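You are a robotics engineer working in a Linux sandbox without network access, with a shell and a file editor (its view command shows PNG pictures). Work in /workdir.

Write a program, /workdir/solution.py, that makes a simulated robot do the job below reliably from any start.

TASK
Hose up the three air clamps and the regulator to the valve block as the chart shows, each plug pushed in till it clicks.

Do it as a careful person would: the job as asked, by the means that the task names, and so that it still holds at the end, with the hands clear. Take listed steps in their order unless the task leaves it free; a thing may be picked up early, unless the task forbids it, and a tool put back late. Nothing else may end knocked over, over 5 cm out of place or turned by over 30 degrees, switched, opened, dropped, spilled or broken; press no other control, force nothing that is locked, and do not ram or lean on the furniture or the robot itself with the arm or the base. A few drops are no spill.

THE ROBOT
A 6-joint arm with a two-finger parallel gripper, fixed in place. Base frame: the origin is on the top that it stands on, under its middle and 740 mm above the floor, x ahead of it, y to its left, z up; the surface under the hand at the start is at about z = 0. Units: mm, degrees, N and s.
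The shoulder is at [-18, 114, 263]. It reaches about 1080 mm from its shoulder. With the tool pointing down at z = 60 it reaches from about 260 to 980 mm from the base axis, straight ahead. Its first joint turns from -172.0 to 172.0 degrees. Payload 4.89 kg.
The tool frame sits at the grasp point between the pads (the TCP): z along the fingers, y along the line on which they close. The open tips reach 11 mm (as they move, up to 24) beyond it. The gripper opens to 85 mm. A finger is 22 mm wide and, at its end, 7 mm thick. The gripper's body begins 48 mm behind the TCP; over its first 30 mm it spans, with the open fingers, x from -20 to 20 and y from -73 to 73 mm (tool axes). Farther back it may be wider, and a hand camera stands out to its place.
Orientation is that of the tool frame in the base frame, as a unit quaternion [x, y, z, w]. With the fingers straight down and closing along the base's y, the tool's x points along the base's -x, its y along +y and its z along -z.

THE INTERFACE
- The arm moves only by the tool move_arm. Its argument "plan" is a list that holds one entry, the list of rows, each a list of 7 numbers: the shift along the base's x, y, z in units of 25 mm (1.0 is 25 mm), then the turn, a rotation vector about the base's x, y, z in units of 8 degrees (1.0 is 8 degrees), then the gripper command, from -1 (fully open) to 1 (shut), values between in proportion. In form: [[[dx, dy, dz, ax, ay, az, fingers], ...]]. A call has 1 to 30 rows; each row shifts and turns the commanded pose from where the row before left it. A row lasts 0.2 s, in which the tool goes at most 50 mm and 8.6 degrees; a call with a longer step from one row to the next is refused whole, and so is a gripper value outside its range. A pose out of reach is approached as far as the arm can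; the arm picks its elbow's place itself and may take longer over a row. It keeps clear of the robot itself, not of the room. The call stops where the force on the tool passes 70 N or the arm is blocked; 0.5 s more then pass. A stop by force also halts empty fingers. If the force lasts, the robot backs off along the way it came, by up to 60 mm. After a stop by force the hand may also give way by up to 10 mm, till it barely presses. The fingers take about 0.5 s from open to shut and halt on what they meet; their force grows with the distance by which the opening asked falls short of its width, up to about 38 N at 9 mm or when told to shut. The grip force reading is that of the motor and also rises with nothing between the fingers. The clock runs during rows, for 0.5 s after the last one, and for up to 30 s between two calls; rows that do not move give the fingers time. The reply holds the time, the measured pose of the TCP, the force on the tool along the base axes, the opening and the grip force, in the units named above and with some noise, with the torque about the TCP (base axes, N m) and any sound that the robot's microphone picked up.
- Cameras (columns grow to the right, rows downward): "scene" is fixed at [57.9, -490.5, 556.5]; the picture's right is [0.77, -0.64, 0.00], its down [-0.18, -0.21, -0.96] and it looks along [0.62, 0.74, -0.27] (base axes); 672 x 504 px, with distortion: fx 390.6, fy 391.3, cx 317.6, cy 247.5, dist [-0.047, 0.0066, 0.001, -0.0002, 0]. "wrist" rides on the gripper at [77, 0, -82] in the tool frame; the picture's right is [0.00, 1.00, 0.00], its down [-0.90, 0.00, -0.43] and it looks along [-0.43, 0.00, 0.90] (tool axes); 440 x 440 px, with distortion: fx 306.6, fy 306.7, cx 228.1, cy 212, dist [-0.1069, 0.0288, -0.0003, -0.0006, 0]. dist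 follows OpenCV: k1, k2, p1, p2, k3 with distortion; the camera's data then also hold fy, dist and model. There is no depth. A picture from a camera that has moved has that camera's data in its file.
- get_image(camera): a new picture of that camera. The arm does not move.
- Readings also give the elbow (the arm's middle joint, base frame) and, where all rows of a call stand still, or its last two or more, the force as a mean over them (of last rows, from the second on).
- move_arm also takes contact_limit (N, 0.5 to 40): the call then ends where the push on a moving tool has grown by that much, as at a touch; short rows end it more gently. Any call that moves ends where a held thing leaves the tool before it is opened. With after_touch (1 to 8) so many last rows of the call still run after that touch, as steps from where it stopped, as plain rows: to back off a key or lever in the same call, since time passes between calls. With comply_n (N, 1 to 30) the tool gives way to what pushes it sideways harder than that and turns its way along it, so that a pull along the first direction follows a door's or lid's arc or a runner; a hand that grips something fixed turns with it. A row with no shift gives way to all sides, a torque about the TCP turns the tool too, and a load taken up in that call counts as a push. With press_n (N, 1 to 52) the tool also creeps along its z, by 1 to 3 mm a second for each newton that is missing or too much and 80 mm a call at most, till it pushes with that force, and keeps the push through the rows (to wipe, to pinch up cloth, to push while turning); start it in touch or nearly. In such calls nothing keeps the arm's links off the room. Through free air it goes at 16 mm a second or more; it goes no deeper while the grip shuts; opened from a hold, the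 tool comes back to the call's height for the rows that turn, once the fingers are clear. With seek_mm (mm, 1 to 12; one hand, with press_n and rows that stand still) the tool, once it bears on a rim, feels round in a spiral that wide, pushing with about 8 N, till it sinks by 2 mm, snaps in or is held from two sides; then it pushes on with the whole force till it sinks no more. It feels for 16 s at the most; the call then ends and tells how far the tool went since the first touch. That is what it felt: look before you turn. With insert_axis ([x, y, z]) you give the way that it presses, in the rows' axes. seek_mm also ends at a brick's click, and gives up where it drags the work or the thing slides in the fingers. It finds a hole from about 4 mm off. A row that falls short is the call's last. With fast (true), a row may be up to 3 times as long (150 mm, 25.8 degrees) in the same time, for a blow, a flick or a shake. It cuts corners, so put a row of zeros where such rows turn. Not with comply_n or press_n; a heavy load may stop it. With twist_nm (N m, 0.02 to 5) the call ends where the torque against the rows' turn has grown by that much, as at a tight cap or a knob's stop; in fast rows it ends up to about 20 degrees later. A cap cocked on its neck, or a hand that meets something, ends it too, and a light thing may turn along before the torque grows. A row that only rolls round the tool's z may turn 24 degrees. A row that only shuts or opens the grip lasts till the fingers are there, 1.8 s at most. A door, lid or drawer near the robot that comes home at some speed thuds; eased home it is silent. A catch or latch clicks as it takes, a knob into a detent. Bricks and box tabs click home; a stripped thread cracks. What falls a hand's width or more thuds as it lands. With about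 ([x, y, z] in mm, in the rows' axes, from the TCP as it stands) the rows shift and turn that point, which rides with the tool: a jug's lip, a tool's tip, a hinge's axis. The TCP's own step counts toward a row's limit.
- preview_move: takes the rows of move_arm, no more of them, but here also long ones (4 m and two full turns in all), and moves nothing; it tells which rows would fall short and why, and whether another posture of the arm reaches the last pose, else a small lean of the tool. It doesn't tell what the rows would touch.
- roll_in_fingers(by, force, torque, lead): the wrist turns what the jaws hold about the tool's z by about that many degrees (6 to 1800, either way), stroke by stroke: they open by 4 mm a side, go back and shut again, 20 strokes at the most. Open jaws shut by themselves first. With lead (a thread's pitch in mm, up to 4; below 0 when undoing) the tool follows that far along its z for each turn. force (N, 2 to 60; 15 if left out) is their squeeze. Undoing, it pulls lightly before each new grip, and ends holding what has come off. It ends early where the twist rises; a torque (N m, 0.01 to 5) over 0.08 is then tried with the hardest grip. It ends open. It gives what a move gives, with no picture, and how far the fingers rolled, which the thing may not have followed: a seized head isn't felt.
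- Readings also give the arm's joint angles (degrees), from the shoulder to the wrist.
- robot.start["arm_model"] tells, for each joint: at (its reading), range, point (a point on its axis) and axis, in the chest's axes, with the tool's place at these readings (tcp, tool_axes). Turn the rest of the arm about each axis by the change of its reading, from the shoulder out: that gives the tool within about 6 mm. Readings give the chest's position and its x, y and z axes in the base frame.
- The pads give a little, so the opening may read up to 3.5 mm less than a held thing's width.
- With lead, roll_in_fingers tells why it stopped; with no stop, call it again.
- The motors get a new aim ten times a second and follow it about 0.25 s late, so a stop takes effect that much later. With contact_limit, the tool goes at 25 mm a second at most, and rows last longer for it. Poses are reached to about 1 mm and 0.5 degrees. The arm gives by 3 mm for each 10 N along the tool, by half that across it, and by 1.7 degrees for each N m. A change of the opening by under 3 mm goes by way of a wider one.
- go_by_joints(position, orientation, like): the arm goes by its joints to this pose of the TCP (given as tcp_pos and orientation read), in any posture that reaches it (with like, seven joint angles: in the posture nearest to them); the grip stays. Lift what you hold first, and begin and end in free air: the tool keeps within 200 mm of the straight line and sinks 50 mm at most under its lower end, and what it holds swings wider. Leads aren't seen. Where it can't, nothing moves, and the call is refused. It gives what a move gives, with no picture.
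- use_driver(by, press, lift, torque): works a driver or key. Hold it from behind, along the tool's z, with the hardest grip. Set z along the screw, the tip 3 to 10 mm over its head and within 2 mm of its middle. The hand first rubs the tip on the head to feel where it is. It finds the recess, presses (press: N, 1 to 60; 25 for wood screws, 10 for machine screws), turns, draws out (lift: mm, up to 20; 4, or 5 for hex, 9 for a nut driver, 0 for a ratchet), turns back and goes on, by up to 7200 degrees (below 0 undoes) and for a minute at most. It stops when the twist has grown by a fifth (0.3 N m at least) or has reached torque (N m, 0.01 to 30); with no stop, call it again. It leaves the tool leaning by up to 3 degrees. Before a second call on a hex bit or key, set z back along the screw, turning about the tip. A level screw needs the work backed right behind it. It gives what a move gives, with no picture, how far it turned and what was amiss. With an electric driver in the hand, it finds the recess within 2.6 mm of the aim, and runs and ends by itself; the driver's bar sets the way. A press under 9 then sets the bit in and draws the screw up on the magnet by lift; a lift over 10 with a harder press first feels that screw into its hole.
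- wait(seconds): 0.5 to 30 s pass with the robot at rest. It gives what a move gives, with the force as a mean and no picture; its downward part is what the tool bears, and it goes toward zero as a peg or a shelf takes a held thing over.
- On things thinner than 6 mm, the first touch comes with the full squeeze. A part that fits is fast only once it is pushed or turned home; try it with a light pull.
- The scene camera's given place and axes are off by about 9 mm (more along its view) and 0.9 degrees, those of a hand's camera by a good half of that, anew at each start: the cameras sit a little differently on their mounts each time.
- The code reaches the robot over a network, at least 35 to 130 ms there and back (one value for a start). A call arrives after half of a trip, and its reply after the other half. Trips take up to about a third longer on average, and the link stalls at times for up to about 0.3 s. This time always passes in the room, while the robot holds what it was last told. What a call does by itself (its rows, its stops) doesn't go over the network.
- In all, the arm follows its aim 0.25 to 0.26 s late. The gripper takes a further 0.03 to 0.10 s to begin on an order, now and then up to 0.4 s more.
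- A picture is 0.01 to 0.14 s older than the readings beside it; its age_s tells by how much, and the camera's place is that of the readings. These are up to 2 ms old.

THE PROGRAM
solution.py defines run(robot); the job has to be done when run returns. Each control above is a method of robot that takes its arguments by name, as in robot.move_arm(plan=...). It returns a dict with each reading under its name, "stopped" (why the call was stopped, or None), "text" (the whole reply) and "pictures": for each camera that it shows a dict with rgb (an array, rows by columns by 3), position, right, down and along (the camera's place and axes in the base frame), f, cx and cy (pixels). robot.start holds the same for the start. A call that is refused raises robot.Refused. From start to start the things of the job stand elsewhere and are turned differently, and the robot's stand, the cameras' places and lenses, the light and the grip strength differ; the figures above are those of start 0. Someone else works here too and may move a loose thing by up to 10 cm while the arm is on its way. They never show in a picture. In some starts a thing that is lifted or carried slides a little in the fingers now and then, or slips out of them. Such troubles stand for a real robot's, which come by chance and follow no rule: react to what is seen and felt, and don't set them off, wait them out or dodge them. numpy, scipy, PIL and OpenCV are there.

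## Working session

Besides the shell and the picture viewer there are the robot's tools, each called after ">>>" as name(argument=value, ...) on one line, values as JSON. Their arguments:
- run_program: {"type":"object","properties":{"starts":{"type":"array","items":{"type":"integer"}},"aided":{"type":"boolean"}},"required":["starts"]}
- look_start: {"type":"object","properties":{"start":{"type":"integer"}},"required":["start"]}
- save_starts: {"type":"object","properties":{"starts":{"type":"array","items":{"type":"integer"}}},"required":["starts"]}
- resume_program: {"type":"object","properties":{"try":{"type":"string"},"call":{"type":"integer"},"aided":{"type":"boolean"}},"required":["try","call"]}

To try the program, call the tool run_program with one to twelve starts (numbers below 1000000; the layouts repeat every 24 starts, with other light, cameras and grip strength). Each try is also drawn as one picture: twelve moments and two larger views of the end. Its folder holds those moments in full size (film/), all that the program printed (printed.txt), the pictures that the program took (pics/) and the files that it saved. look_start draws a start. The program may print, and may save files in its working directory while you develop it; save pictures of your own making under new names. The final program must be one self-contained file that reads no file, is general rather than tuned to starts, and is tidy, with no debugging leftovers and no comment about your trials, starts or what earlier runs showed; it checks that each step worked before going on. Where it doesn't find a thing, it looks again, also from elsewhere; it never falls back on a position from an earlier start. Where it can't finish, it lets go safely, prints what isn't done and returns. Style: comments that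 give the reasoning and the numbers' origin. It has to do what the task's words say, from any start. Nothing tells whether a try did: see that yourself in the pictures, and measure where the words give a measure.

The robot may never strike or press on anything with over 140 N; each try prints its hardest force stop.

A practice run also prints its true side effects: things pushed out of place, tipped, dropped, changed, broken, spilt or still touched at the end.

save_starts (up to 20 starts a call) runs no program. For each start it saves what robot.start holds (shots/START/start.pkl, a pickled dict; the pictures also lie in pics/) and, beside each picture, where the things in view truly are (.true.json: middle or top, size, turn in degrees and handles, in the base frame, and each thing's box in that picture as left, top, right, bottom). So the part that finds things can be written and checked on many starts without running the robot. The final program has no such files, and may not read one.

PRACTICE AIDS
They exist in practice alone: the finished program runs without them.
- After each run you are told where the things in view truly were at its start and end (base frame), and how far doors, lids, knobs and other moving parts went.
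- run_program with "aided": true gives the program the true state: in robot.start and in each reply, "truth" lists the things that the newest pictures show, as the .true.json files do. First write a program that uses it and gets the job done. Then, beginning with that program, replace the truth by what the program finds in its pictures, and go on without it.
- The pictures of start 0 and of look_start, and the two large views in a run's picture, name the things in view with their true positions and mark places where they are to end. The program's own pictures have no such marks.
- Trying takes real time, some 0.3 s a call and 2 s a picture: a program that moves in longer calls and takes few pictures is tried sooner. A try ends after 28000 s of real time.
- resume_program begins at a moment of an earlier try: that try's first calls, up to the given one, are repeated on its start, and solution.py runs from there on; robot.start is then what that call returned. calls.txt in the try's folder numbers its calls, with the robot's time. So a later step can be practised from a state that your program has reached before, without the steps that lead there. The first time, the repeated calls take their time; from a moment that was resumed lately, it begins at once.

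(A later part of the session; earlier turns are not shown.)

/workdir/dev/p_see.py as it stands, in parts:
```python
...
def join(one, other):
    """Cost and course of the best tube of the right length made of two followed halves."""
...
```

```bash
cd /workdir/dev; cat p_job.py
```

```text
from p_survey import *  #DEV
import pickle, copy, os  #DEV
LOG = {'ev': [], 'states': [], 'calls': 0}  #DEV
def note(*a):  #DEV
    def slim(v):  #DEV
        v = copy.copy(v); v.__dict__.pop('tints', None); return v  #DEV
    a = (a[0], [slim(v) for v in a[1]] if isinstance(a[1], list) else slim(a[1])) + a[2:]  #DEV
    os.makedirs('ev', exist_ok=True); pickle.dump(a, open(f"ev/{len(LOG['ev'])}.pkl", 'wb')); LOG['ev'].append(None)  #DEV
def save():  #DEV
    pickle.dump(LOG, open('log.pkl', 'wb'))  #DEV

CARRY = 68.0  # the fingers' lowest edge on the way to a port: the held plug clears those at 59
PULL_LIMIT = 7.0  # N; a plug comes out of its port at about 9
AWKWARD = 11  # a grasp's cost; a free plug's is 0, that of one wedged between two others about this
BENCH_EDGE = -330.0  # in front of the ports
PROUD = 1.2  # a plug that is home is seen within 1 mm of the face


@dataclass
class Errand:
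    """A loose plug and the port that it is for."""

    plug: Plug
    span: tuple
    port: int
    hose: Hose = None  # None if the other end is in already
    plug_in: bool = True  # else it is only to be laid in a better place

    def other(self):
        return sum(self.span) - self.port


class Job:
    def __init__(self, robot):
        self.arm = Arm(robot)
        self.plugged = set()
        self.clicked = set()
        self.floor = 1.0  # the bench's height as the fingers feel it, in the rail's frame
        self.spoilt = []  # grasps that came to nothing
        self.balked = []  # plugs for which no grasp was found
        self.refused = []  # ports to which a plug was brought that sat badly in the fingers
        self.laid = []  # for which port a plug was laid down, and where
        self.swung = []  # the spans whose hoses were swung
        self.rail, self.spans, self.core, self.centre = None, [], [], 0.0

    def set_up(self):
        self.rail = calibrate(self.arm, locate_rail(self.arm))
        self.spans = read_chart(self.arm, self.rail)
        self.core = sorted(sorted(self.spans, key=lambda span: sum(a < span[1] and span[0] < b for a, b in self.spans))[-2:])
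        self.centre = PORT_U[np.ravel(self.core)].mean()
        LOG.update(rail=self.rail, mount=self.arm.mount, start=dict(self.arm.robot.start, pictures=None))  #DEV

    def done(self):
        return [span for span in self.spans if set(span) <= self.plugged]

    def inner(self, span):
        return min(span, key=lambda port: abs(PORT_U[port] - self.centre))

    def lane(self, span):
        """Where the hose for a span is expected: they are shared out evenly along the rail."""
        rank = sorted(self.spans, key=lambda each: PORT_U[list(each)].mean()).index(span)
        return np.linspace(PORT_U[0], PORT_U[-1], len(self.spans))[rank]

    def setbacks(self):
        return len(self.spoilt) + len(self.balked)

    def overhead(self, span):
        """The spans that hang over the bench, or will before this one's turn comes."""
        return set(self.done() + self.core * (span not in self.core)) - {span}

    # Moving among the hoses

    def corner(self):
        """Where the fingers' lowest edge is: (u, n, height over the bench)."""
        place, turn = self.arm.pose()
        return self.rail.local(place + turn.apply(FINGER_CORNER)) - self.floor * UP

    def slacken(self):
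        """After a stop, follow the pull on the hand a little way; without one, draw back from the rail."""
        pull = self.arm.force() * [1, 1, 0] - 2 * self.rail.n
        print('  stopped', self.corner().round(), self.rail.local(self.rail.origin + self.arm.force()).round())  #DEV
        self.arm.shift(10 * pull / np.linalg.norm(pull), step=5, contact_limit=PULL_LIMIT)
        return pull

    def withdraw(self):
        """Take the empty fingers out from among the hoses along their own length, which scoops none up.
        If a hose holds them from behind, or the arm is too short for that, they go straight up."""
        arm = self.arm
        back = arm.aim[1].apply([0, 0, -1])
        way = back / max(back[2], 0.5)
        if back @ self.rail.n > 0 or not arm.reaches((arm.aim[0] + (CARRY - self.corner()[2]) * way, arm.aim[1]), bent=12):
            way = UP
        for limit in (4, 4, 4, PULL_LIMIT, 20):
            if self.corner()[2] > CARRY - 3 or arm.shift((CARRY - self.corner()[2]) * way, step=5, contact_limit=limit):
                return
            if self.slacken() @ way < 0:
                way = UP

    def aloft(self, u, n, height, turn):
        """The pose that has the fingers' lowest edge there. Where that is out of reach, the hand is
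        turned to face the rail and brought nearer to the robot, as far as is needed."""
        to_face = (hand(self.rail.yaw, 40) * turn.inv()).as_rotvec()
        for nearer, share in product((0, 50, 100), (0, 0.25, 0.5, 1)):
            eased = Rotation.from_rotvec(share * to_face) * turn
            pose = self.rail.at(u - nearer, n, self.floor + height) - eased.apply(FINGER_CORNER), eased
            if self.arm.reaches(pose, bent=15):
                return pose
        return self.rail.at(u, n, self.floor + height) - turn.apply(FINGER_CORNER), turn

    def shake_off(self):
        """Give slack to a hose that hangs on the fingers, point them straight down and waggle them.
        That is done 100 mm in front of the ports, where the camera clears the clamps."""
        arm = self.arm
        u, n, _ = self.corner()
        back = np.clip(-100, n - 100, n + 40)
        place, turn = self.aloft(u, back, CARRY + 15, hand(bearing(arm.aim[1].apply([0, 1, 0])) + 90, 0))
        slack = self.aloft(u, back, CARRY + 15, arm.aim[1])
        arm.go(slack, step=5, opening=60, contact_limit=PULL_LIMIT)
        arm.go(slack, *[(place + turn.apply([0, aside, 0]), turn) for aside in (0, 20, -20, 0)], step=5, contact_limit=PULL_LIMIT)

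    def rise(self):
        """Up to where the hand can turn freely, and back from the ports. False if it is held fast.

        A hanging hose can catch on the leaning fingers or on the step behind a pad, so the hand feels
        its way up till it is further from the ports than half a hose is long."""
        self.withdraw()
        arm = self.arm
        for limit in (5, 5, 5, PULL_LIMIT, 15, 30):
            u, n, z = self.corner()
            height = max(130, PORT_HEIGHT + np.sqrt(max(240 ** 2 - n ** 2, 0)) * bool(self.plugged))
            if z > height - 10 or arm.go(self.aloft(u, n - np.clip(n + 45, 0, 15), height, arm.aim[1]), step=5, contact_limit=limit):
                return True
            print('  hooked', self.corner().round(), arm.force().round(), str(arm.reply['stopped'])[:60]); note('stuck', arm.look())  #DEV
            self.shake_off()
        # What leaves no pull on the hand is not a hose.
        return np.linalg.norm(arm.force()) < 2

    # Looking

    def survey(self, u):
        """Look the bench over round `u`, and put right what is known of the ports in view."""
        if not self.rise():
            raise GiveUp("a hose is caught on the hand")
        survey = Survey(self.rail, look_down(self.arm, self.rail, u))
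        gaps = {port: survey.gap(port) for port in range(len(PORTS)) if survey.shows(port)}
        before = set(self.plugged)  #DEV
        self.plugged = (self.plugged - set(gaps)) | {port for port, gap in gaps.items() if gap is not None}
        self.clicked &= self.plugged
        survey.tethers = [port for span in self.spans for port in span if set(span) & self.plugged == {port}]
        survey.gaps = gaps
        print(f"#{len(LOG['ev'])} c{LOG['calls']} t{self.arm.reply['clock']:.0f} survey {u:.0f}", *[f'LOST {p}' for p in before - self.plugged], *[f"gap{p}={gaps.get(p)}" for p in self.plugged - self.clicked])  #DEV
        note('top', survey.views, set(self.plugged)); LOG['states'].append((LOG['calls'], set(self.plugged), self.floor))  #DEV
        return survey

    def inspect(self, plug, behind):
        """The bench round a plug from three near views and the plug on it, or None if it is not there."""
        rail, angle = self.rail, np.clip(plug.angle, -35, 35)
        ahead, right = heading(rail.yaw + angle), heading(rail.yaw + angle - 90)
        for lean, roll in product((45, 35, 25, 10, 0), (0, -10, -20, 10, 20)):
            # With the camera 200 mm over the plug, the open fingers stay above the hanging hoses.
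            eye = rail.at(*plug.at(-behind), 215)
            poses = [turned(camera_pose(eye + shift, rail.yaw + angle, lean), eye * [1, 1, 0], roll * ahead)
                     for shift in (0, -40 * right - 22 * ahead, 40 * right - 22 * ahead)]
            if self.arm.reaches(*poses, bent=15) and all(room(rail, (), pose, 85) > 5 for pose in poses):
                break
        else:
            return None
        views = []
        for pose in poses[::-1]:
            self.arm.go(pose, opening=85, rest=2)
            views.insert(0, self.arm.look())
        best, sharpest = None, 0
        for height in AXIS_HEIGHT + np.array([0, 7, 14, 21, 28, 36, 44]):
            bench = Bench(rail, views, height)
            for found in bench.plugs(plug.colour, plug.place):
                sharpness = bench.sharpness(found) + found.score / 2 - np.linalg.norm(found.place - plug.place) / 100
                if sharpness > sharpest + 0.03:
                    best, sharpest = (bench, found), sharpness
            if sharpest > 1.28:
                break
        note('hover', views, plug, best and best[1], set(self.plugged))  #DEV
        return best

    def find_grasp(self, errand, survey):
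        """Look closely at the plug and plan how to take it. If that is dear, its tube may serve."""
        arm, plug = self.arm, errand.plug
        keep_out = [(a, b) for a, b in self.done() if not a < errand.port < b or not errand.plug_in and errand.span not in self.core]
        outward = np.sign(PORT_U[list(errand.span)].mean() - self.centre)
        leans = [lean for lean in (45, 35, 25) if errand.plug_in and self.port_roll(errand.port, lean) is not None]
        balks = sum(np.linalg.norm(other.place - plug.place) < 20 for other in self.balked)
        seen = self.inspect(plug, (5, 50, -30)[balks % 3])
        grasp = seen and plan_grasp(arm, self.plugged, *seen, leans, self.spoilt, keep_out, outward, survey.draped(plug))
        # A plug that is not in the near views may have been moved, so the survey is only trusted the second time.
        if (seen or balks) and not (grasp and grasp.cost < AWKWARD):
            pinches = [replace(each, cost=each.cost + 5.5 - each.forward / 40 + max([0] + [min(depth_under(span, each.place) / 3, 10) for span in keep_out]))
                       for each in survey.pinches(plug)]
            pinch = best_grasp(arm, self.plugged, pinches, self.spoilt, hanging(survey.levels[0]))
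            print('  options', grasp, pinch)  #DEV
            grasp = min(filter(None, (grasp, pinch)), key=lambda each: each.cost, default=None)
        if not grasp:
            print('  no grasp', plug, seen and seen[1])  #DEV
            self.balked.append(plug)
        return grasp

    # Taking and laying down

    def height_of(self, grasp):
        return (self.arm.pose()[0] - grasp.pose(self.floor)[0])[2]

    def holding(self, grasp):
        return self.arm.reply["opening"] > (13 if grasp.part == "body" else 3.5)

    def pick(self, grasp):
        """Carry out a grasp and raise the plug over the lying ones. False if it came up empty."""
        arm, raised, parting = self.arm, grasp.raised, any(grasp.entry != grasp.back)
        openings = WEDGE_OPENINGS if grasp.tight else (grasp.opening,)

        def pose(height, offset=0.0):
            return grasp.pose(self.floor + height, offset)

        # The fingers narrow before they come down, so as not to shut on a hose that stands high.
        arm.go(arm.aim, arm.aim, pose(HOVER + 10, grasp.entry), opening=0 if parting else openings[0], rest=3)
        down = arm.go(pose(SKIM + raised, grasp.entry), step=5, contact_limit=12)
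        if down and parting:
            down = arm.go(pose(SKIM + raised, grasp.back), step=5, contact_limit=PULL_LIMIT)
            arm.fingers(openings[0] * down)
        if down and grasp.tight:
            # The fingers ride down the plug's flanks under a light push and shove the neighbour off as they open.
            arm.go(pose(raised + 5), step=1.5, contact_limit=2.5)
            for opening in openings[1:]:
                aside = 1.5 * heading(self.rail.yaw + grasp.angle + 90)
                place, turn = arm.aim
                arm.go(*[(place + side * aside, turn) for side in (0, 0, 1, -1, 1, -1, 0)], step=1.5, opening=opening, press_n=4, insert_axis=[0, 0, -1])
                print(f'  wedge {self.height_of(grasp):.1f} f{np.linalg.norm(arm.force()):.0f}', end='')  #DEV
            arm.relax(-UP)
            arm.shift(0.8 * UP * (self.height_of(grasp) < 1), rest=1)
        elif down and (raised or grasp.back.any()):
            arm.go(pose(max(raised - 2, 0.8)), step=2, contact_limit=8)
        elif down and arm.go(pose(6), step=3, contact_limit=12):
            arm.go(pose(-4), step=1, contact_limit=4)
            if abs(self.height_of(grasp)) < 2 and not grasp.roll:
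                self.floor += self.height_of(grasp) / 2
                arm.shift(0.8 * UP, rest=1)
            else:
                # Hoses that lean on the fingers can feel like the bench.
                arm.go(pose(0.8), step=1.5, contact_limit=8)
        f = arm.force()  #DEV
        low = down and self.height_of(grasp) < raised + 9
        if low:
            arm.fingers(0, 4)
        if low and raised and grasp.final and self.holding(grasp):
            # A plug that hangs nose down is pressed level on the bench, in a grip that lets it turn.
            print(f"  level h{self.height_of(grasp):.1f} w{arm.reply['opening']}", end='')  #DEV
            arm.fingers(arm.reply["opening"] - 1)
            arm.go(pose(-3), step=1.5, contact_limit=15)
            arm.relax(-UP)
            arm.fingers(0, 4)
        grasp.height, width = self.height_of(grasp), arm.reply["opening"]
        # The body is 17 mm across its corners and 15 across its flats; stem and tube are 8.
        held = low and (13.5 < width < 20 if grasp.part == "body" else 3.5 < width < 15)
        grasp.final = grasp.final and grasp.height < 3 and width < 18.2
        print("  pick", grasp.plug, grasp, f"h{grasp.height:.1f} f{np.linalg.norm(f):.0f} w{width}", '' if held else 'MISS', '' if grasp.final else 'move')  #DEV
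        if held:
            arm.go(pose(SKIM + max(raised, grasp.height), grasp.back), step=5, contact_limit=PULL_LIMIT)
            return self.holding(grasp)
        note('miss', arm.look())  #DEV
        self.spoilt.append(grasp)
        if low:
            arm.fingers(max(grasp.opening, width + 5))
        if down and grasp.entry.any():
            clear = max(SKIM + raised, grasp.height)
            arm.go(pose(clear, grasp.back), pose(clear, grasp.entry), step=5, contact_limit=PULL_LIMIT)
< truncated lines 273-473 >
...)} {seen.angle:.0f} s{seen.score:.2f} f{np.linalg.norm(arm.force()):.1f}"  #DEV
        # Held by its last 7 mm only, a plug swivels out of the pads when it is pushed.
        askew = (miss[1] > 7 or abs(seen.angle) > 8) and self.refused.count(port) < 2
        if askew or seen.score < 0.4 or not self.holding(grasp):
            print(msg, 'BAD')  #DEV
            self.refused.append(port)
            return False
        # The pads centre the plug better than the picture shows it; only its place along them is read.
        touching, turn = arm.aim[0] + (8 - miss[1]) * rail.n + (grasp.height - 0.8) * UP, arm.aim[1]
        dz = (-0.5, 0.2, 0.9)[(port + os.getpid()) % 3]; touching = touching + dz * UP; msg += f' dz{dz}'  #DEV
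        # A hard push on a stem that bears on the rim would tip the plug in the pads, so the first is light.
        for feel in ({"rest": 8, "press_n": 8}, {"rest": 18, "press_n": 20, "seek_mm": 5}, {"rest": 18, "press_n": 20, "seek_mm": 9}):
            arm.go((touching - 4 * rail.n, turn), step=5, rest=1)
            clicked = self.push(**feel)
            # The picture gives the stem's tip to within about 4 mm.
            entered = (arm.pose()[0] - touching) @ rail.n > 5
            msg += f" | {(rail.local(arm.pose()[0]) - rail.local(touching)).round(1)} {clicked}"  #DEV
            if entered and not clicked:
                clicked = self.push(rest=15, press_n=20)
                msg += f" on {(rail.local(arm.pose()[0]) - rail.local(touching)).round(1)} {clicked}"  #DEV
            if entered and not clicked:
                clicked = self.press_home(port)
                msg += f" home {clicked}"  #DEV
            arm.relax(rail.n)
            if clicked or not self.holding(grasp):
                break
            note('stuck', arm.look())  #DEV
            arm.shift(((touching - arm.pose()[0]) @ rail.n - 6) * rail.n, step=3, contact_limit=15)
            if entered:
                break
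        print(msg)  #DEV
        if clicked:
            arm.fingers(25)
            self.plugged.add(port)
            self.clicked.add(port)
        return clicked

    def reseat(self, port, gap):
        """Grip a plug that is in its port, but perhaps not home, and push it."""
        arm = self.arm
        lean = next((lean for lean in (45, 35, 25) if self.port_roll(port, lean) is not None), 45)
        above, at = (self.port_pose(port, lean, self.port_roll(port, lean) or 0, gap + HEX_HALF_LENGTH - STEM_TIP, lift) for lift in (40, 0))
        arm.go((above[0] + 60 * UP - 20 * self.rail.n, above[1]), above, opening=26, rest=1)
        if arm.go(at, step=3, contact_limit=12):
            arm.fingers(0, 4)
            if arm.reply["opening"] > 13:
                # One that is still latched goes home without a click, so the next look has to tell.
                if not self.push(rest=12, press_n=20):
                    self.press_home(port, regrips=(0,))
                self.clicked.add(port)
                arm.relax(self.rail.n)
            arm.fingers(25)
        print('  reseat', port, gap, port in self.clicked, arm.sounds[-2:], len(arm.sounds))  #DEV
        self.rise()

    # The whole job

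    def bring(self, errand, survey):
        """Take a plug to its port or, if it cannot be gripped well enough for that, to a better place.
        False if there is no way to grip it."""
        grasp = self.find_grasp(errand, survey)
        # Among hanging hoses an awkward grasp does more harm than laying the whole hose afresh.
        awkward = grasp and not grasp.final and grasp.cost > AWKWARD and errand.hose and self.done()
        if awkward and self.swing(errand.span, errand.hose, survey):
            return True
        if grasp and self.pick(grasp):
            if grasp.final:
                if self.insert(grasp, errand.port):
                    return True
                self.spoilt.append(grasp)
                if self.holding(grasp) and self.corner()[2] > SKIM + 10:
                    self.arm.shift((CARRY - self.corner()[2]) * UP - 25 * self.rail.n, step=5, contact_limit=PULL_LIMIT)
            if self.holding(grasp):
                self.lay_down(errand, grasp, survey)
        return bool(grasp)

    def find_hose(self, span, attempt, known=None):
        """A survey, and in it the loose hose that is to serve this span (or None). Later attempts look
        from other sides and reach further afield, but keep to a hose that is `known` from an earlier one."""
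        aside = (0, -60, 60, 0, -160, 160, 0, -60, 60, 0, -350, 350)[attempt % 12]
        expected, within = (known.place()[0], 200 + 10 * attempt) if known else (self.lane(span), 150 + 30 * attempt)
        survey = self.survey(np.clip((known.place() - 100 * flat(known.axis))[0] + aside / 3 if known else expected + aside, -260, 480))
        hoses = [(abs(hose.place()[0] - expected) + 60 * (2 - len(hose.plugs)), hose) for hose in survey.hoses(PORT_COLOUR[span[0]])]
        for place in [place for port, place in self.laid if port in span][-1:]:
            hoses += [(np.linalg.norm(plug.place - place), hose) for _, hose in hoses for plug in hose.plugs if np.linalg.norm(plug.place - place) < 40]
        off, hose = min(hoses, key=lambda each: each[0], default=(np.inf, None))
        print('  hose', hose, len(hoses))  #DEV
        return survey, hose if off < within else None

    def preparation(self, hose, span, port):
        """The errand that has to come before this hose's first end goes to the port, or None."""
        other = sum(span) - port
        plug, mate = hose.plugs[::np.sign(other - port)]
        # A free end less than 140 mm aside would be drawn in under the plugs that are already in.
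        crowded = span not in self.core and (np.sign(other - port) * (mate.place[0] - PORT_U[port]) < 140
                                             or any(depth_under(each, mate.place) > -10 for each in self.overhead(span)))
        # A hose with crossed legs drags its free end along, unless the upper one is lifted across first.
        if hose.upper is plug and crowded:
            return Errand(plug, span, port, hose, False)
        if hose.upper is mate or crowded:
            return Errand(mate, span, other, hose, False)
        return None

    def slant(self, hose, span):
        """By how many degrees the hose is turned with its bend towards the middle."""
        return hose.axis * np.sign(self.centre - self.lane(span))

    def clear_the_middle(self, span, innermost):
        """While nothing hangs over it yet, turn this span's hose out of the middle. The innermost one
        on either side is also uncrossed and moved aside."""
        inner, known = self.inner(span), None
        for attempt in range(4):
            survey, hose = self.find_hose(span, attempt, known)
            if hose and len(hose.plugs) == 2:
                known = hose
                # It would ride up on the hoses that it lies across, as those are plugged in.
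                if self.slant(hose, span) > 45 and attempt < 2 and self.swing(span, hose, survey, gain=2):
                    continue
                plug = hose.plugs[span.index(inner)]
                errand = self.preparation(hose, span, inner)
                if not errand and (hose.upper or any(depth_under(each, plug.place) > 15 for each in self.core)):
                    errand = Errand(plug, span, inner, hose, False)
                    # This move is only a help, and none if it heaps the plug on others.
                    if self.resting_places(errand, survey)[2].min() > 7:
                        return
                if not (innermost and errand and self.bring(errand, survey)):
                    return
            elif attempt:
                return

    def next_errands(self, hose, span, port, survey, prepare):
        """The errand that brings one end of this hose nearer to the port, and one for the other plug
        in case the first cannot be done. There are none if the whole hose has been swung instead."""
        other = sum(span) - port
        errands = [Errand(hose.plugs[span.index(each)], span, each, hose, each == port) for each in (port, other)]
        depth = max([depth_under(each, hose.course).max() for each in self.done()], default=-np.inf)
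        # On a heap a tube stays under 26 mm; the hanging hoses are 32 mm up at their lowest.
        heights = survey.leg_heights(hose) if depth > -60 else (0, 0)
        low, high = sorted(heights)
        if high: print('  legs', *heights)  #DEV
        if high > 30 and low < 24:
            # With one leg over a hanging hose and one under it, only the upper one goes inwards without winding round it.
            upper = np.argmax(heights)
            return [Errand(hose.plugs[upper], span, port, hose), Errand(hose.plugs[1 - upper], span, other, hose, False)]
        # The same winding threatens a hose that slants in under them, or lies far from its lane.
        misplaced = depth > 0 and abs(hose.axis) > 40 or self.done() and abs(hose.place()[0] - self.lane(span)) > 180
        if high <= 30 and misplaced and self.swing(span, hose, survey, gain=2):
            return []
        before = prepare and self.preparation(hose, span, port)
        return [before, replace(errands[before.port == port], plug_in=False)] if before else errands

    def first_end(self, span, port, either=False):
        """Get one end of a loose hose into this port; with `either`, into the other one if its plug
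        is on top. Where that makes no headway, the other plug is moved or the hose is swung."""
        setbacks, known, halves = self.setbacks(), None, 0
        for attempt in range(18):
            if set(span) & self.plugged:
                break
            survey, hose = self.find_hose(span, attempt, known)
            if not hose or set(span) & self.plugged:
                continue
            if len(hose.plugs) == 1:
                # Moving the plug that is in sight may draw the hidden one out; at worst, plugging it in does.
                halves += 1
                if halves > 4 or halves % 2 == 0:
                    self.bring(Errand(hose.plugs[0], span, port if halves > 4 else sum(span) - port, hose, halves > 4), survey)
                continue
            known = hose
            if attempt in (7, 13) or self.setbacks() > setbacks + 3:
                setbacks = self.setbacks()
                if self.swing(span, hose, survey):
                    continue
            if either and hose.upper:
                port = span[hose.plugs.index(hose.upper)]
            errands = self.next_errands(hose, span, port, survey, prepare=attempt < 15)
            stuck = attempt % 4 == 3 and self.setbacks() > setbacks
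            any(self.bring(errand, survey) for errand in (errands[::-1] if stuck else errands))
        save()  #DEV

    def second_end(self, span):
        """Get the free end of a hose into its port."""
        balks = len(self.balked)
        for attempt in range(9):
            if len(set(span) & self.plugged) != 1 or len(self.balked) > balks + 3:
                break
            tether, port = span if span[0] in self.plugged else span[::-1]
            survey = self.survey(PORT_U[tether] + np.sign(port - tether) * (110, 50, 170)[attempt % 3])
            if tether in survey.tethers:
                plug, margin = survey.mate(tether)
                if plug and margin > max(12 - 3 * attempt, 3):
                    self.bring(Errand(plug, span, port), survey)
        save()  #DEV

    def connect_core(self):
        """Connect the two hoses in the middle. A plug lifted from inside a hanging hose to a port
        outside it would hook the two together, so both outermost ports are filled first."""
        left, right = self.core
        self.first_end(left, left[0])
        if not set(right) & self.plugged:
            survey = self.survey(PORT_U[left[0]] + 110)
            mate = left[0] in survey.tethers and survey.mate(left[0])[0]
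            # Where the two free ends would meet, there is room to bring the right hose's left plug over.
            crowded = mate and mate.place[0] > PORT_U[right[0]] + 68
            self.first_end(right, right[0 if crowded else 1], either=bool(crowded))
        for span in (right, left) if right[0] in self.plugged else (left, right):
            self.second_end(span)

    def check(self):
        """Look at every port, and push home any plug that stands proud or was not heard to click."""
        for u in (360, 150, -80):
            for pushes_left in (2, 1, 0):
                gaps = self.survey(u).gaps
                self.clicked -= {port for port, gap in gaps.items() if gap is None or gap > PROUD}
                doubtful = (self.plugged - self.clicked) & set(gaps)
                if not (doubtful and pushes_left):
                    break
                for port in doubtful:
                    self.reseat(port, gaps[port])

    def connect_all(self):
        """From the middle outwards, so that each hose is brought in over those that are in already."""
        offsets = {span: PORT_U[list(span)].mean() - self.centre for span in self.spans if span not in self.core}
        sides = [sorted((span for span in offsets if side * offsets[span] > 0), key=lambda span: abs(offsets[span])) for side in (1, -1)]
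        for spans in sides:
            for span in spans[::-1]:
                self.clear_the_middle(span, innermost=span == spans[0])
        for _ in range(3):
            self.connect_core()
            for span in sides[0] + sides[1]:
                earlier = self.done()
                self.first_end(span, self.inner(span))
                # An earlier hose that has lost an end meanwhile is seen to before more come over it.
                for each in [span] + earlier:
                    self.second_end(each)
            self.check()
            if len(self.clicked) == len(PORTS):
                return

    def leave(self):
        """Set down whatever is still held, and take the hand clear."""
        if self.rail:
            if self.arm.grip == 1 and self.arm.reply["opening"] > 3.5:
                self.arm.shift((1.5 - self.corner()[2]) * UP, step=4, contact_limit=8)
                self.arm.fingers(25)
            self.rise()

    def report(self):
        undone = [f"{PORT_NAME[a]} to {PORT_NAME[b]}" for a, b in self.spans if not {a, b} <= self.clicked]
        if not self.spans:
            print("Not done: no hose is connected.")
        elif undone:
            print("Not done:", ", ".join(undone))
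        else:
            print(f"All {len(self.spans)} hoses are connected as the chart shows, and every plug has clicked.")


def run(robot):
    job = Job(robot)
    try:
        job.set_up()
        job.connect_all()
    except (GiveUp, robot.Refused) as reason:
        print("Stopped early:", reason)
    job.leave()
    job.report()
    print('RESULT', len(job.clicked), job.arm.reply['clock'], [s for s in job.arm.sounds if s != 'snap'])  #DEV
```

```bash
cd /workdir/dev; sed -n 273,475p p_job.py
```

```text
        return False

    def lift(self, grasp):
        """Take the held plug up past the hanging hoses, and out from under the plugged ones."""
        way_out = grasp.way_out
        if any(abs(PORT_U[port] - grasp.plug.at(20)[0]) < 35 for port in self.plugged):
            way_out = way_out - [0, max(0, grasp.plug.at(STEM_TIP)[1] + way_out[1] + 42)]
        return self.arm.go(*(grasp.pose(self.floor + height, way_out) for height in (SKIM + 4, CARRY)), step=5, contact_limit=PULL_LIMIT)

    def resting_places(self, errand, survey, grasp=None):
        """Places, headings and costs for a plug that is to lie in the open, and to go to its port
        from there without twisting its hose or hooking it round another."""
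        plug, hose, side = errand.plug, errand.hose, np.sign(errand.port - errand.other())
        by_tube, draped = grasp and grasp.part == "tube", grasp and grasp.raised and survey.draped(plug)
        places = plug.place + patch(range(-240, 241, 8), range(-120, 121, 8))
        places = places[(places[:, 1] < -45) & (places[:, 1] > -200) & (places[:, 0] > -260)]
        costs = np.linalg.norm(places - plug.place, axis=1) / 100 + np.maximum(places[:, 0] - 420, 0) / 15
        if hose is None:
            # The plugged leg runs straight back for 235 mm; the free one swings round its end.
            leg = places - (PORT_U[errand.other()], -235)
            angles = np.degrees(np.arctan2(-leg[:, 0], leg[:, 1]))
            costs += abs(np.linalg.norm(leg, axis=1) - 215) / 8 + abs(leg[:, 0] - 165 * side) / 25
        else:
            bend = plug.at(-215) if hose.course is None else hose.bend()
            leg = places - bend
            angles = 0.6 * np.degrees(np.arctan2(-leg[:, 0], leg[:, 1]))
            # If the other plug is out of sight, this one goes far enough from the bend to draw it along.
            short = (290 if hose.course is None else 200) - np.linalg.norm(leg, axis=1)
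            costs += np.maximum(places[:, 1] + 80, 0) / 30 + np.maximum(short, 0) / (15 if hose.course is None else 30)
            # Laid across a neighbour, the leg would link the two.
            costs += 5 * survey.levels[0].read(survey.others(hose), places[:, None] - leg[:, None] * np.linspace(0.1, 0.7, 20)[:, None]).mean(1)
            for partner in hose.plugs:
                if partner is not plug and (not by_tube or hose.upper is plug):
                    apart = side * leg @ flat(bearing(partner.place - bend) - 180)
                    # A U that is spread round a neighbour's plugs sweeps them along later.
                    costs += np.maximum(50 - apart, 0) / 6 + np.maximum(apart - 70, 0) / 10 * (errand.span in self.core)
            if errand.span not in self.core and errand.port != self.inner(errand.span):
                costs += np.maximum(175 - side * (places[:, 0] - PORT_U[errand.other()]), 0) / 8
        for span in self.overhead(errand.span):
            depths = depth_under(span, places)
            free = span[0] < errand.port < span[1] and errand.span in self.core
            # Fingers that stand deep inside a hanging hose cannot take the plug out under it.
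            inside = depth_under(span, plug.place) > 0 if free else depth_under(span, grasp.place if by_tube else plug.place) > 35
            if span in self.done() and inside and not draped:
                costs += np.maximum(20 - depths, 0) / 5
            else:
                costs += np.maximum(depths + 35, 0) / 5 + np.maximum(depths + 15, 0) / 2
        if errand.span not in self.core:
            costs += 100 * ((places[:, 0] - self.centre) * (PORT_U[list(errand.span)].mean() - self.centre) < 0)
        # Where it was laid before, it turned out to be no better off.
        costs += sum(5 * np.exp(-(np.linalg.norm(places - place, axis=1) / 35) ** 2) for port, place in self.laid if port == errand.port)
        # The plug has left its own place, so that one does not count as taken.
        around = spread_out(places, angles, patch(range(-25, 36, 5), range(-30, 31, 5)))
        taken = survey.levels[0].read(survey.levels[0].any, around) * (np.linalg.norm(around - plug.place, axis=2) > 17)
        return places, angles, costs + 20 * taken.mean(1)

    def lay_down(self, errand, grasp, survey):
        """Take the held plug to the best place that the hand gets to, and leave it there."""
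        arm, plug = self.arm, grasp.plug
        by_tube = grasp.part == "tube"
        places, angles, costs = self.resting_places(errand, survey, grasp)
        # The tube between the fingers and the plug springs straight.
        offset = (grasp.forward, 0) if by_tube else [(grasp.place - plug.place) @ flat(plug.angle - side) for side in (0, 90)]
        for k in np.argsort(costs)[:300]:
            spot, angle = spread_out(places[k], angles[k], np.array([offset]))[0], angles[k] + (grasp.angle - plug.angle) * (not by_tube)
            low, high = (grasp.pose(self.floor + height, place=spot, angle=angle) for height in (1.5, CARRY))
            if abs(wrap(angle)) < WIDEST_HEADING and room(self.rail, self.plugged, low, 24) > 3 and arm.reaches(low, high, bent=15):
                break
        else:
            return self.let_go(grasp)
        self.laid.append((errand.port, places[k]))
        # In the open it is carried high enough to clear a plug that lies on a heap, too.
        lift = 15 * (not by_tube and not grasp.way_out.any() and all(depth_under(span, plug.place) < -30 for span in self.done()))
        way = [(arm.aim[0] + lift * UP, arm.aim[1]), (low[0] + (self.corner()[2] + lift) * UP, low[1])]
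        depth = max([depth_under(span, plug.place) for span in self.done() if depth_under(span, places[k]) < 0], default=-np.inf)
        if by_tube and depth > -15:
            # Lengthwise the plug slides out from under the hanging hoses; sideways it would take them along.
            way[0] = arm.aim[0] - min(depth + 50, 90) * heading(self.rail.yaw + grasp.angle), arm.aim[1]
        print('  lay', places[k].round(), round(angles[k]), round(costs[k], 1))  #DEV
        if not arm.go(*way, step=5, contact_limit=5):
            self.spoilt.append(grasp)
            self.slacken()
        self.let_go(grasp)

    def berths(self, span, hose, survey):
        """How the U could lie after a swing round its plugs, as turns, pulls and costs; the first is how
        it lies now. The plugs follow a pull on the tube, whereas a push only buckles it."""
        bench, pivot = survey.levels[0], hose.place()
        turns, pulls = np.array([(0, 0), *product(wrap(np.arange(-60, 61, 5) - hose.axis), (0, 30, 60, 100))]).T
        axes = wrap(hose.axis + turns)
        shape = (hose.course - pivot) @ np.c_[flat(hose.axis), flat(hose.axis - 90)]
        courses = spread_out(pivot - pulls[:, None] * flat(axes), axes, shape)
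        costs = bench.read(survey.others(hose), courses).sum(1) / 4 + abs(axes) / 12 + pulls / 30
        costs += abs(courses[..., 0].mean(1) - self.lane(span)) / 40 + np.maximum(BENCH_EDGE - 30 - courses[..., 1].min(1), 0) / 20
        for each in self.overhead(span):
            costs += np.maximum(depth_under(each, courses) + 15, 0).mean(1) / (3 if each in self.done() else 10)
        return turns, pulls, costs

    def swing(self, span, hose, survey, gain=-3.0):
        """Pinch a leg of the hose and swing the whole U, low enough to pass under the hanging hoses,
        to a berth that is better by at least `gain`. False if there is none, or no leg is to be had."""
        # Every swing brings a hose that is linked with another nearer to the edge, so four is the most.
        if hose.course is None or self.swung.count(span) >= 4:
            return False
        arm, pivot, shares = self.arm, hose.place(), np.linspace(0, 1, 6)
        turns, pulls, costs = self.berths(span, hose, survey)
        choices = [k for k in np.argsort(costs) if costs[k] < costs[0] - gain and (abs(turns[k]) > 12 or pulls[k])][:12]

        def way(grasp):
            lever = np.array([[(grasp.place - pivot) @ flat(hose.axis - side) for side in (0, 90)]])
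            for k in choices:
                axes = hose.axis + shares * turns[k]
                places = spread_out(pivot - pulls[k] * shares[:, None] * flat(axes), axes, lever)[:, 0]
                # The fingers themselves have to go round behind the hanging hoses.
                for place, each in product(places[1:], self.done()):
                    while depth_under(each, place) > -25:
                        place[1] -= 5
                poses = [grasp.pose(self.floor + SKIM + grasp.raised, place=place, angle=grasp.angle + share * turns[k]) for place, share in zip(places, shares)]
                if abs(wrap(grasp.angle) + turns[k]) < WIDEST_HEADING and arm.reaches(*poses, bent=15):
                    self.last = round(axes[-1]), pulls[k], round(costs[0], 1), round(costs[k], 1)  #DEV
                    return poses[1:]
            return None

        if not choices:
            return False
        # The further from the plugs it is held, the better the U follows the hand.
        pinches = [replace(each, cost=each.cost + abs(160 + each.forward) / 15) for plug in hose.plugs for each in survey.pinches(plug)
                   if all(depth_under(done, each.place) < -12 for done in self.done())]
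        # The wrist does not turn to every heading, but the fingers are the same either way round.
        pinches += [replace(each, cost=each.cost + 4, place=each.place + FINGER_WIDTH * flat(each.angle), angle=each.angle + 180) for each in pinches if each.lean < 20]
        grasp = best_grasp(arm, self.plugged, pinches, self.spoilt, hanging(survey.levels[0]), way)
        if not grasp or grasp.cost > 20:
            print('  no swing', grasp)  #DEV
            return False
        poses = way(grasp)
        print('  swing', round(hose.axis), *self.last)  #DEV
        self.swung.append(span)
        if self.pick(grasp):
            if not arm.go(*poses, step=5, contact_limit=5):
                self.slacken()
            self.let_go(grasp)
        return True

    def let_go(self, grasp):
        """Set down what is held right where it is."""
        lowest = 1.5 + np.clip(grasp.height - grasp.raised, 0, 10)
        self.arm.shift((lowest - self.corner()[2]) * UP, step=4, contact_limit=8)
        self.arm.fingers(self.arm.reply["opening"] + 9)

    # Plugging in

    def port_pose(self, port, lean, roll, gap, lift=0.0):
        """Pose that holds a plug level with the port, its tip `gap` from the face."""
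        rail, u = self.rail, PORT_U[port]
        turn = hand(rail.yaw, lean)
        axis = self.floor + PORT_HEIGHT + lift
        corner = rail.at(u, -gap - STEM_TIP + grip_offset(lean), axis - AXIS_HEIGHT + 0.8)
        return turned((corner - turn.apply(FINGER_CORNER), turn), rail.at(u, 0, axis), roll * rail.n)

    def port_roll(self, port, lean):
        """The least roll about the plug with which the arm gets to the port, or None."""
        for roll in (0, -5, -10, -15, -20, -25, -30, 10, 20):
            poses = [self.port_pose(port, lean, roll, gap, lift) for gap, lift in [(8, 0), (-15, 0), (12, 25)]]
            if self.arm.reaches(*poses[:2]) and self.arm.reaches(poses[2], bent=18) and room(self.rail, self.plugged - {port}, poses[1], 24) > -1:
                return roll
        return None

    def push(self, *poses, **options):
        """Press along the port's axis. True if the plug clicked."""
        heard = len(self.arm.sounds)
        self.arm.go(*poses, insert_axis=[float(x) for x in self.rail.n], **options)
        return any("snap" in sound for sound in self.arm.sounds[heard:])

    def press_home(self, port, regrips=(0, 6)):
        """For a stem that is in its port but has not clicked: rock it in, then with a new grip further back."""
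        arm, rail = self.arm, self.rail
        for regrip in regrips:
            if regrip:
                arm.relax(rail.n)
                arm.fingers(24)
                arm.shift(-regrip * rail.n, step=3, rest=1)
                arm.fingers(0, 4)
            here = arm.aim
            rocking = [turned(here, rail.port(port), 2.5 * way) for way in (UP, rail.u, -UP, -rail.u)]
            if self.push(*rocking, here, step=2, rest=8, press_n=30):
                return True
        return False

    def insert(self, grasp, port):
        """Carry the held plug to the port and push it home. False if it did not click."""
        arm, rail = self.arm, self.rail
        roll = self.port_roll(port, grasp.lean)
        above, before = (self.port_pose(port, grasp.lean, roll, gap, lift) for gap, lift in [(12, 25), (8, 0)])
        if not (self.lift(grasp) and arm.go(above, step=5, contact_limit=PULL_LIMIT) and arm.go(before, step=5, rest=2, contact_limit=12)):
            print('  carry stopped', str(arm.reply['stopped'])[11:60], self.corner().round()); note('stuck', arm.look())  #DEV
            return False
        view, expected = arm.look(), np.array([PORT_U[port], -8 - STEM_TIP])
        seen = Bench(rail, [view], PORT_HEIGHT).refine(Plug(PORT_COLOUR[port], expected, 0))
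        miss = seen.place - expected
        note('hand', view, port, seen)  #DEV
        msg = f"  {PORT_NAME[port]} r{roll} seen {miss.round(1)} {seen.angle:.0f} s{seen.score:.2f} f{np.linalg.norm(arm.force()):.1f}"  #DEV
        # Held by its last 7 mm only, a plug swivels out of the pads when it is pushed.
        askew = (miss[1] > 7 or abs(seen.angle) > 8) and self.refused.count(port) < 2
```

```bash
cd /workdir/dev; cat brief.py t_push.py; cat p_arm.py; ls ../runs | tail -14
```

```text
import sys,re,glob
# compact view: drop the steps that went through at the first go
for run in sys.argv[1:]:
    run,_,rng=run.partition(':'); lo,hi=(map(int,rng.split('-')) if rng else (0,999))
    t=open(glob.glob(f'/workdir/runs/{run}*/out.txt')[0]).read()
    t=re.sub(r'STOP None True.*\n','',t)
    t=re.sub(r'  crossed.*\n','',t); t=re.sub(r' seen \[.*?\] -?\d+ s\S+ f\S+','',t) if 0 else t
    blocks=re.split(r'\n(?=#)',t); print('==',run); 
    for b in blocks[1:]:
        k=int(re.match(r'#(\d+)',b).group(1))
        if not lo<=k<=hi: continue
        ok=re.search(r'  ([A-Z0-9 ]+) r-?\d+ seen.*?\| \[[^\]]*\] True$',b) and b.count('|  ')+b.count('| [')==1 and '!' not in b and 'LOST' not in b and 'STOP' not in b
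        if ok and not rng: print(b.split()[0],re.search(r'  ([A-Z0-9 ]+) r-?\d+ seen',b).group(1),re.search(r'pick (\S+)',b).group(1).split('|')[0]+')',end='; '); continue
        b=re.sub(r' c\d+ t\d+','',b); b=re.sub(r'seen \[.*?\] -?\d+ s\S+ f\S+ \| \[[^\]]*\] True','OK',b); b=re.sub(r' \| \[[^\]]*\]','|',b); b=re.sub(r'seen \[.*?\] -?\d+ s\S+ f\S+','',b)
        b=re.sub(r'\|[01]\.\d\d\)',lambda m:')' if float(m.group(0)[1:5])>0.85 else m.group(0),b); b=b.replace(' e[0. 0.]','').replace(' y0 r0','').replace(' y0 r0.0','').replace('survey ','s')
        b=re.sub(r'STOP (.{0,70}).*',r'STOP \1',b)
        if 'no grasp' in b and 'pick' not in b:
            key=re.search(r'no grasp (\w)\((-?\d+)',b); key=(key.group(1),int(key.group(2))//12)
            if key==globals().get('last'): print('#%d same;'%k,end=' '); continue
            last=key
        print('\n'+re.sub(r'\s+',' ',b)[:330],end='; ')
    print()
import re,glob,sys,numpy as np,collections
C=collections.Counter(); first=[];seek=[];per={}
for pat in sys.argv[1:]:
  for f in sorted(glob.glob(f'/workdir/runs/{pat}*/out.txt')):
    for l in open(f):
        if ' seen [' not in l or 'BAD' in l: continue
        parts=l.strip().split(' | ')[1:]
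        key='|'.join(re.sub(r'\[.*\] ','',p) for p in parts); C[key]+=1
        v=[np.array(re.search(r'\[(.*)\]',p).group(1).split(),float) for p in parts]
        s=np.array(re.search(r'seen \[(.*?)\] (-?\d+)',l).expand(r'\1 \2').split(),float)
        per.setdefault(f[14:26],[]).append(key=='True')
        if key=='True': first.append(np.r_[v[0],s])
        elif key=='False|True': seek.append(np.r_[v[1],s,v[0]])
print(C.most_common())
np.set_printoptions(precision=2,suppress=True,linewidth=200)
for n,a in(('first',first),('seek',seek)): print(n,len(a),np.mean(a,0),np.std(a,0))
print({k[-3:]:len(v)-sum(v) for k,v in per.items()})
a=np.array(seek); print(np.histogram(a[:,0],np.arange(-2,2.1,.5))[0],np.histogram(a[:,2],np.arange(-2,2.1,.5))[0],np.histogram(a[:,8],np.arange(-5,5.1,1))[0])
a=np.array(first); print(np.histogram(a[:,0],np.arange(-2,2.1,.5))[0],np.histogram(a[:,2],np.arange(-2,2.1,.5))[0])
from p_kin import *  #DEV

# The camera's seat in the tool frame and its lean towards the fingers, from the robot's data sheet.
CAMERA_AT = np.array([77.0, 0.0, -82.0])
CAMERA_LEAN = 25.5


def camera_pose(eye, yaw, lean=CAMERA_LEAN):
    """Tool pose that puts the hand camera at `eye`; with the default lean it looks straight down."""
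    turn = hand(yaw, lean)
    return np.asarray(eye) - turn.apply(CAMERA_AT), turn


def turned(pose, pivot, rotation_vector):
    """The pose swung about a point (degrees)."""
    turn = Rotation.from_rotvec(rotation_vector, degrees=True)
    return pivot + turn.apply(pose[0] - pivot), turn * pose[1]


class Arm:
    """Moves in absolute poses. Rows are relative to the commanded pose, so that is kept here."""

    def __init__(self, robot):
        self.robot = robot
        self.reply = robot.start
        self.kinematics = Kinematics(robot.start)
        self.aim = self.pose()
        self.grip = 1 - 2 * min(self.reply["opening"], 85) / 85
        self.mount = np.zeros(6)
        self.sounds = []

    def pose(self):
        return np.array(self.reply["tcp_pos"], float), Rotation.from_quat(self.reply["orientation"])

    def force(self):
        return np.array(self.reply.get("mean force", self.reply["ft_force"]), float)

    def reaches(self, *poses, bent=30):
        """Whether the poses leave the elbow bent by so many degrees and the arm clear of itself.
        A flatter upper arm would come down on the clamps, which end 50 mm below the shoulder."""
        joints = np.array(self.reply["joint angles"], float)[self.kinematics.real]
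        for pose in poses:
            joints = self.kinematics.solve(pose, joints)
            if joints is None or joints[1] > 82 or not bent < joints[2] < 150 or joints[4] < 15 or abs(joints[5]) > 165:
                return False
        return True

    def send(self, rows, **options):
        """Run rows of (shift in mm, turn in degrees). Returns False if they did not all run."""
        for first in range(0, len(rows), 30):
            part = rows[first:first + 30]
            plan = [[*map(float, np.r_[np.divide(d, 25), np.divide(w, 8)]), float(self.grip)] for d, w in part]
            self.reply = self.robot.move_arm(plan=[plan], **options)
            if self.reply.get("heard"):
                self.sounds.append(str(self.reply["heard"]))
            for d, w in part:
                self.aim = self.aim[0] + d, Rotation.from_rotvec(w, degrees=True) * self.aim[1]
            place, turn = self.pose()
            astray = np.linalg.norm(place - self.aim[0]) > 8 or (turn * self.aim[1].inv()).magnitude() > 0.06
            if self.reply["stopped"] or astray or "press_n" in options:
                if "contact_limit" not in options and "press_n" not in options:  #DEV
                    print("STOP", self.reply["stopped"], astray, place, self.aim[0].round(), self.reply["joint angles"])  #DEV
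                self.aim = place, turn
                return False
        return True

    def rows_to(self, poses, step):
        rows, (p0, r0) = [], self.aim
        for p, r in poses:
            d, w = np.asarray(p) - p0, (r * r0.inv()).as_rotvec(degrees=True)
            count = int(np.ceil(max(np.linalg.norm(d) / step, np.linalg.norm(w) / min(8, step / 3), 1)))
            rows += [(d / count, w / count)] * count
            p0, r0 = np.asarray(p), r
        return rows

    def go(self, *poses, step=45, opening=None, rest=0, **options):
        """Straight lines through the poses, `step` mm a row; `rest` still rows let the arm settle."""
        if opening is not None:
            self.grip = 1 - 2 * opening / 85
        return self.send(self.rows_to(poses, step) + [(np.zeros(3), np.zeros(3))] * rest, **options)

    def shift(self, by, **options):
        return self.go((self.aim[0] + by, self.aim[1]), **options)

    def relax(self, way):
        """After a push the aim lies deeper than the tool. Ease off, then take the aim from the tool."""
        for _ in range(4):
            push = -self.force() @ way
            if push < 2:
                break
            self.shift(-0.2 * push * way, rest=2)
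        self.aim = self.pose()

    def fingers(self, opening, rows=3):
        self.go(opening=opening, rest=rows)

    def swing(self, pose):
        """Up, round the first joint and down. A straight line could fold the elbow out backwards."""
        (p0, r0), (p1, r1) = self.aim, pose
        hub = self.kinematics.points[0] * [1, 1, 0] + max(p0[2] + 30, p1[2]) * UP
        radii = [np.linalg.norm((p - hub)[:2]) for p in (p0, p1)]
        start, sweep = bearing(p0 - hub), bearing(p1 - hub) - bearing(p0 - hub)
        turn = (r1 * r0.inv()).as_rotvec()
        arc = [(hub + np.interp(t, [0, 1], radii) * heading(start + t * sweep), Rotation.from_rotvec(t * turn) * r0)
               for t in np.linspace(0, 1, 7)]
        return self.go(*arc, pose, opening=85, rest=1)

    def look(self, camera="wrist"):
        picture = self.robot.get_image(camera=camera)["pictures"][camera]
        return View(picture, self.mount) if camera == "wrist" else View(picture)
033_start286
033_start305
034_start208
034_start274
034_start287
034_start288
034_start292
034_start296
034_start299
034_start300
034_start302
034_start304
034_start310
034_start329
```

```bash
cd /workdir/dev; cat > t_push2.py <<'E'
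import re,glob,sys,numpy as np,collections
C=collections.defaultdict(collections.Counter); per={}
for pat in sys.argv[1:]:
  for f in sorted(glob.glob(f'/workdir/runs/{pat}*/out.txt')):
    for l in open(f):
        if ' seen [' not in l or 'BAD' in l: continue
        m=re.search(r'dz(\S+)',l); dz=m.group(1) if m else '-'
        parts=l.strip().split(' | ')[1:]
        key='|'.join(re.sub(r'\[.*?\] ','',p) for p in parts); C[dz][key]+=1
for k,v in C.items(): print(k,sum(v.values()),v.most_common())
E
python3 t_push2.py 034; sed -i 's/    t=re.sub(r.STOP None True.*/&\n    t=re.sub(r" dz\\S+","",t); t=re.sub(r"False on \\[[^\\]]*\\] True","True",t)/' brief.py; python3 brief.py 034_start304 | cut -c1-250; tail -12 ../runs/034_start304/out.txt
```

```text
0.9 56 [('False on True', 34), ('False|True', 17), ('False|False on False home True', 3), ('False on False home True', 2)]
-0.5 50 [('False on True', 22), ('False|True', 17), ('False|False on False home True', 5), ('False on False home True', 2), ('False|False|False', 2), ('False|False on False home False', 1), ('False|False|False on False home True', 1)]
0.2 56 [('False on True', 25), ('False|True', 23), ('False on False home True', 2), ('False|False on False home True', 2), ('False|False|False', 2), ('False|False on False home False', 1), ('False|False on True', 1)]
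== 034_start304

#0 s421 hose [y(440,-108,-6), y(486,-112,-6)] 2; 
#1 s320 hose [b(340,-78,-31), b(319,-70,-8)]X0 4 options [body! a8 l45 o23 c13.0] [tube a-66 l10 y-0 r0.0 o26 z4 e[1. 9.] x[0. 0.] c14.5] wedge 0.3 f3 wedge 0.1 f3 pick b(339,-80,-32) [body! a8 l45 o23 c13.0] h0.3 f1 w17.2 move lay [ 236. -198.] 8 12
#3 s277 hose [b(238,-198,11), b(286,-185,9)] 4 pick b(287,-185,8) [body a-6 l45 o30 c4.0] h0.8 f2 w17.0 move lay [ 382. -193.] -13 1.0; 
#5 s303 hose [b(260,-186,11), b(383,-192,-18)] 4; 
#6 s-187 hose [r(-235,-111,18), r(-190,-96,17)] 1; 
#7 s-86 hose [b(-51,-163,4), b(-8,-161,7)] 2; 
#8 s16 hose [y(13,-96,-7), y(-16,-99,22)]X0 2 pick y(14,-97,-8) [body a8 l45 o28 c6.2] h1.1 f1 w17.1 move lay [-75. -88.] 13 2.2; 
#10 s-12 hose [y(-73,-88,12), y(-11,-77,10)] 3; #11 1A b(101,-77,-31); 
#14 s146 mate (b(150,-56,-34), 60, 6) 133; 
#15 s218 hose [y(205,-160,35), y(186,-180,58)]X0 3 wedge 0.6 f0 wedge -0.2 f3 pick y(205,-160,34) [body! a-6 l45 o23 c5.2] h1.2 f1 w17.2 1B r0 False| True; 
#19 s182 mate (y(168,-35,-22), 23, 10) 93 pick y(168,-36,-23) [body a-6 l45 o27 e[-2. -4.] c2.2] h0.8 f0 w15.8 ORANGE OPEN r0 False| True; #23 ORANGE CLOSE b(138,-29,-26); 
#26 s320 hose [b(306,-199,-116), b(296,-220,-115)] 2 legs 43.0 14.0 options None None no grasp b(306,-199,-116) b(304,-198,-115) options None [tube a-46 l10 y4 r0.0 o26 c11.4] swing -112 0 0.0 29.2 4.3 pick b(296,-220,-115) [tube a-75 l10 y5 r0.0 o26
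#29 s189 hose [b(280,-281,-145|0.69)] 3; 
#30 s229 hose [b(280,-282,-143|0.69)] 3 no grasp b(280,-282,-143|0.69) None; 
#32 s209 hose [b(280,-282,-143|0.70)] 3; 
#33 s155 hose [b(280,-282,-144|0.70)] 3 options None [tube a-162 l10 y44 r0.0 o26 z13 e[ -2. -12.] x[0. 0.] c18.8] pick b(280,-282,-144|0.70) [tube a-162 l10 y44 r0.0 o26 z13 e[ -2. -12.] x[0. 0.] c18.8] h10.1 f1 w5.1 move lay [ 448. -178.] -62 6.2 s
#35 s262 hose [b(238,-346,142)] 2 pick b(240,-348,142) [body a-5 l45 y-10 r0 o35 c0.7] h-0.1 f1 w16.4 3A r0 BAD Traceback (most recent call last): File "solution.py", line 6, in run try: importlib.import_module(name).run(resume.Counting(robot)) ~~~~~
    self.lay_down(errand, grasp, survey)
    ~~~~~~~~~~~~~^^^^^^^^^^^^^^^^^^^^^^^
  File "/workdir/dev/p_job.py", line 333, in lay_down
    places, angles, costs = self.resting_places(errand, survey, grasp)
                            ~~~~~~~~~~~~~~~~~~~^^^^^^^^^^^^^^^^^^^^^^^
  File "/workdir/dev/p_job.py", line 303, in resting_places
    costs += 5 * survey.levels[0].read(survey.others(hose), places[:, None] - leg[:, None] * np.linspace(0.1, 0.7, 20)[:, None]).mean(1)
                 ~~~~~~~~~~~~~~~~~~~~~^^^^^^^^^^^^^^^^^^^^^^^^^^^^^^^^^^^^^^^^^^^^^^^^^^^^^^^^^^^^^^^^^^^^^^^^^^^^^^^^^^^^^^^^^^
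  File "/workdir/dev/p_see.py", line 120, in read
    values = cv2.remap(layer, cells.reshape(-1, cells.shape[-2], 2), None, cv2.INTER_LINEAR)
cv2.error: OpenCV(4.12.0) /io/opencv/modules/imgproc/src/imgwarp.cpp:1703: error: (-215:Assertion failed) !_map1.empty() in function 'remap'
```

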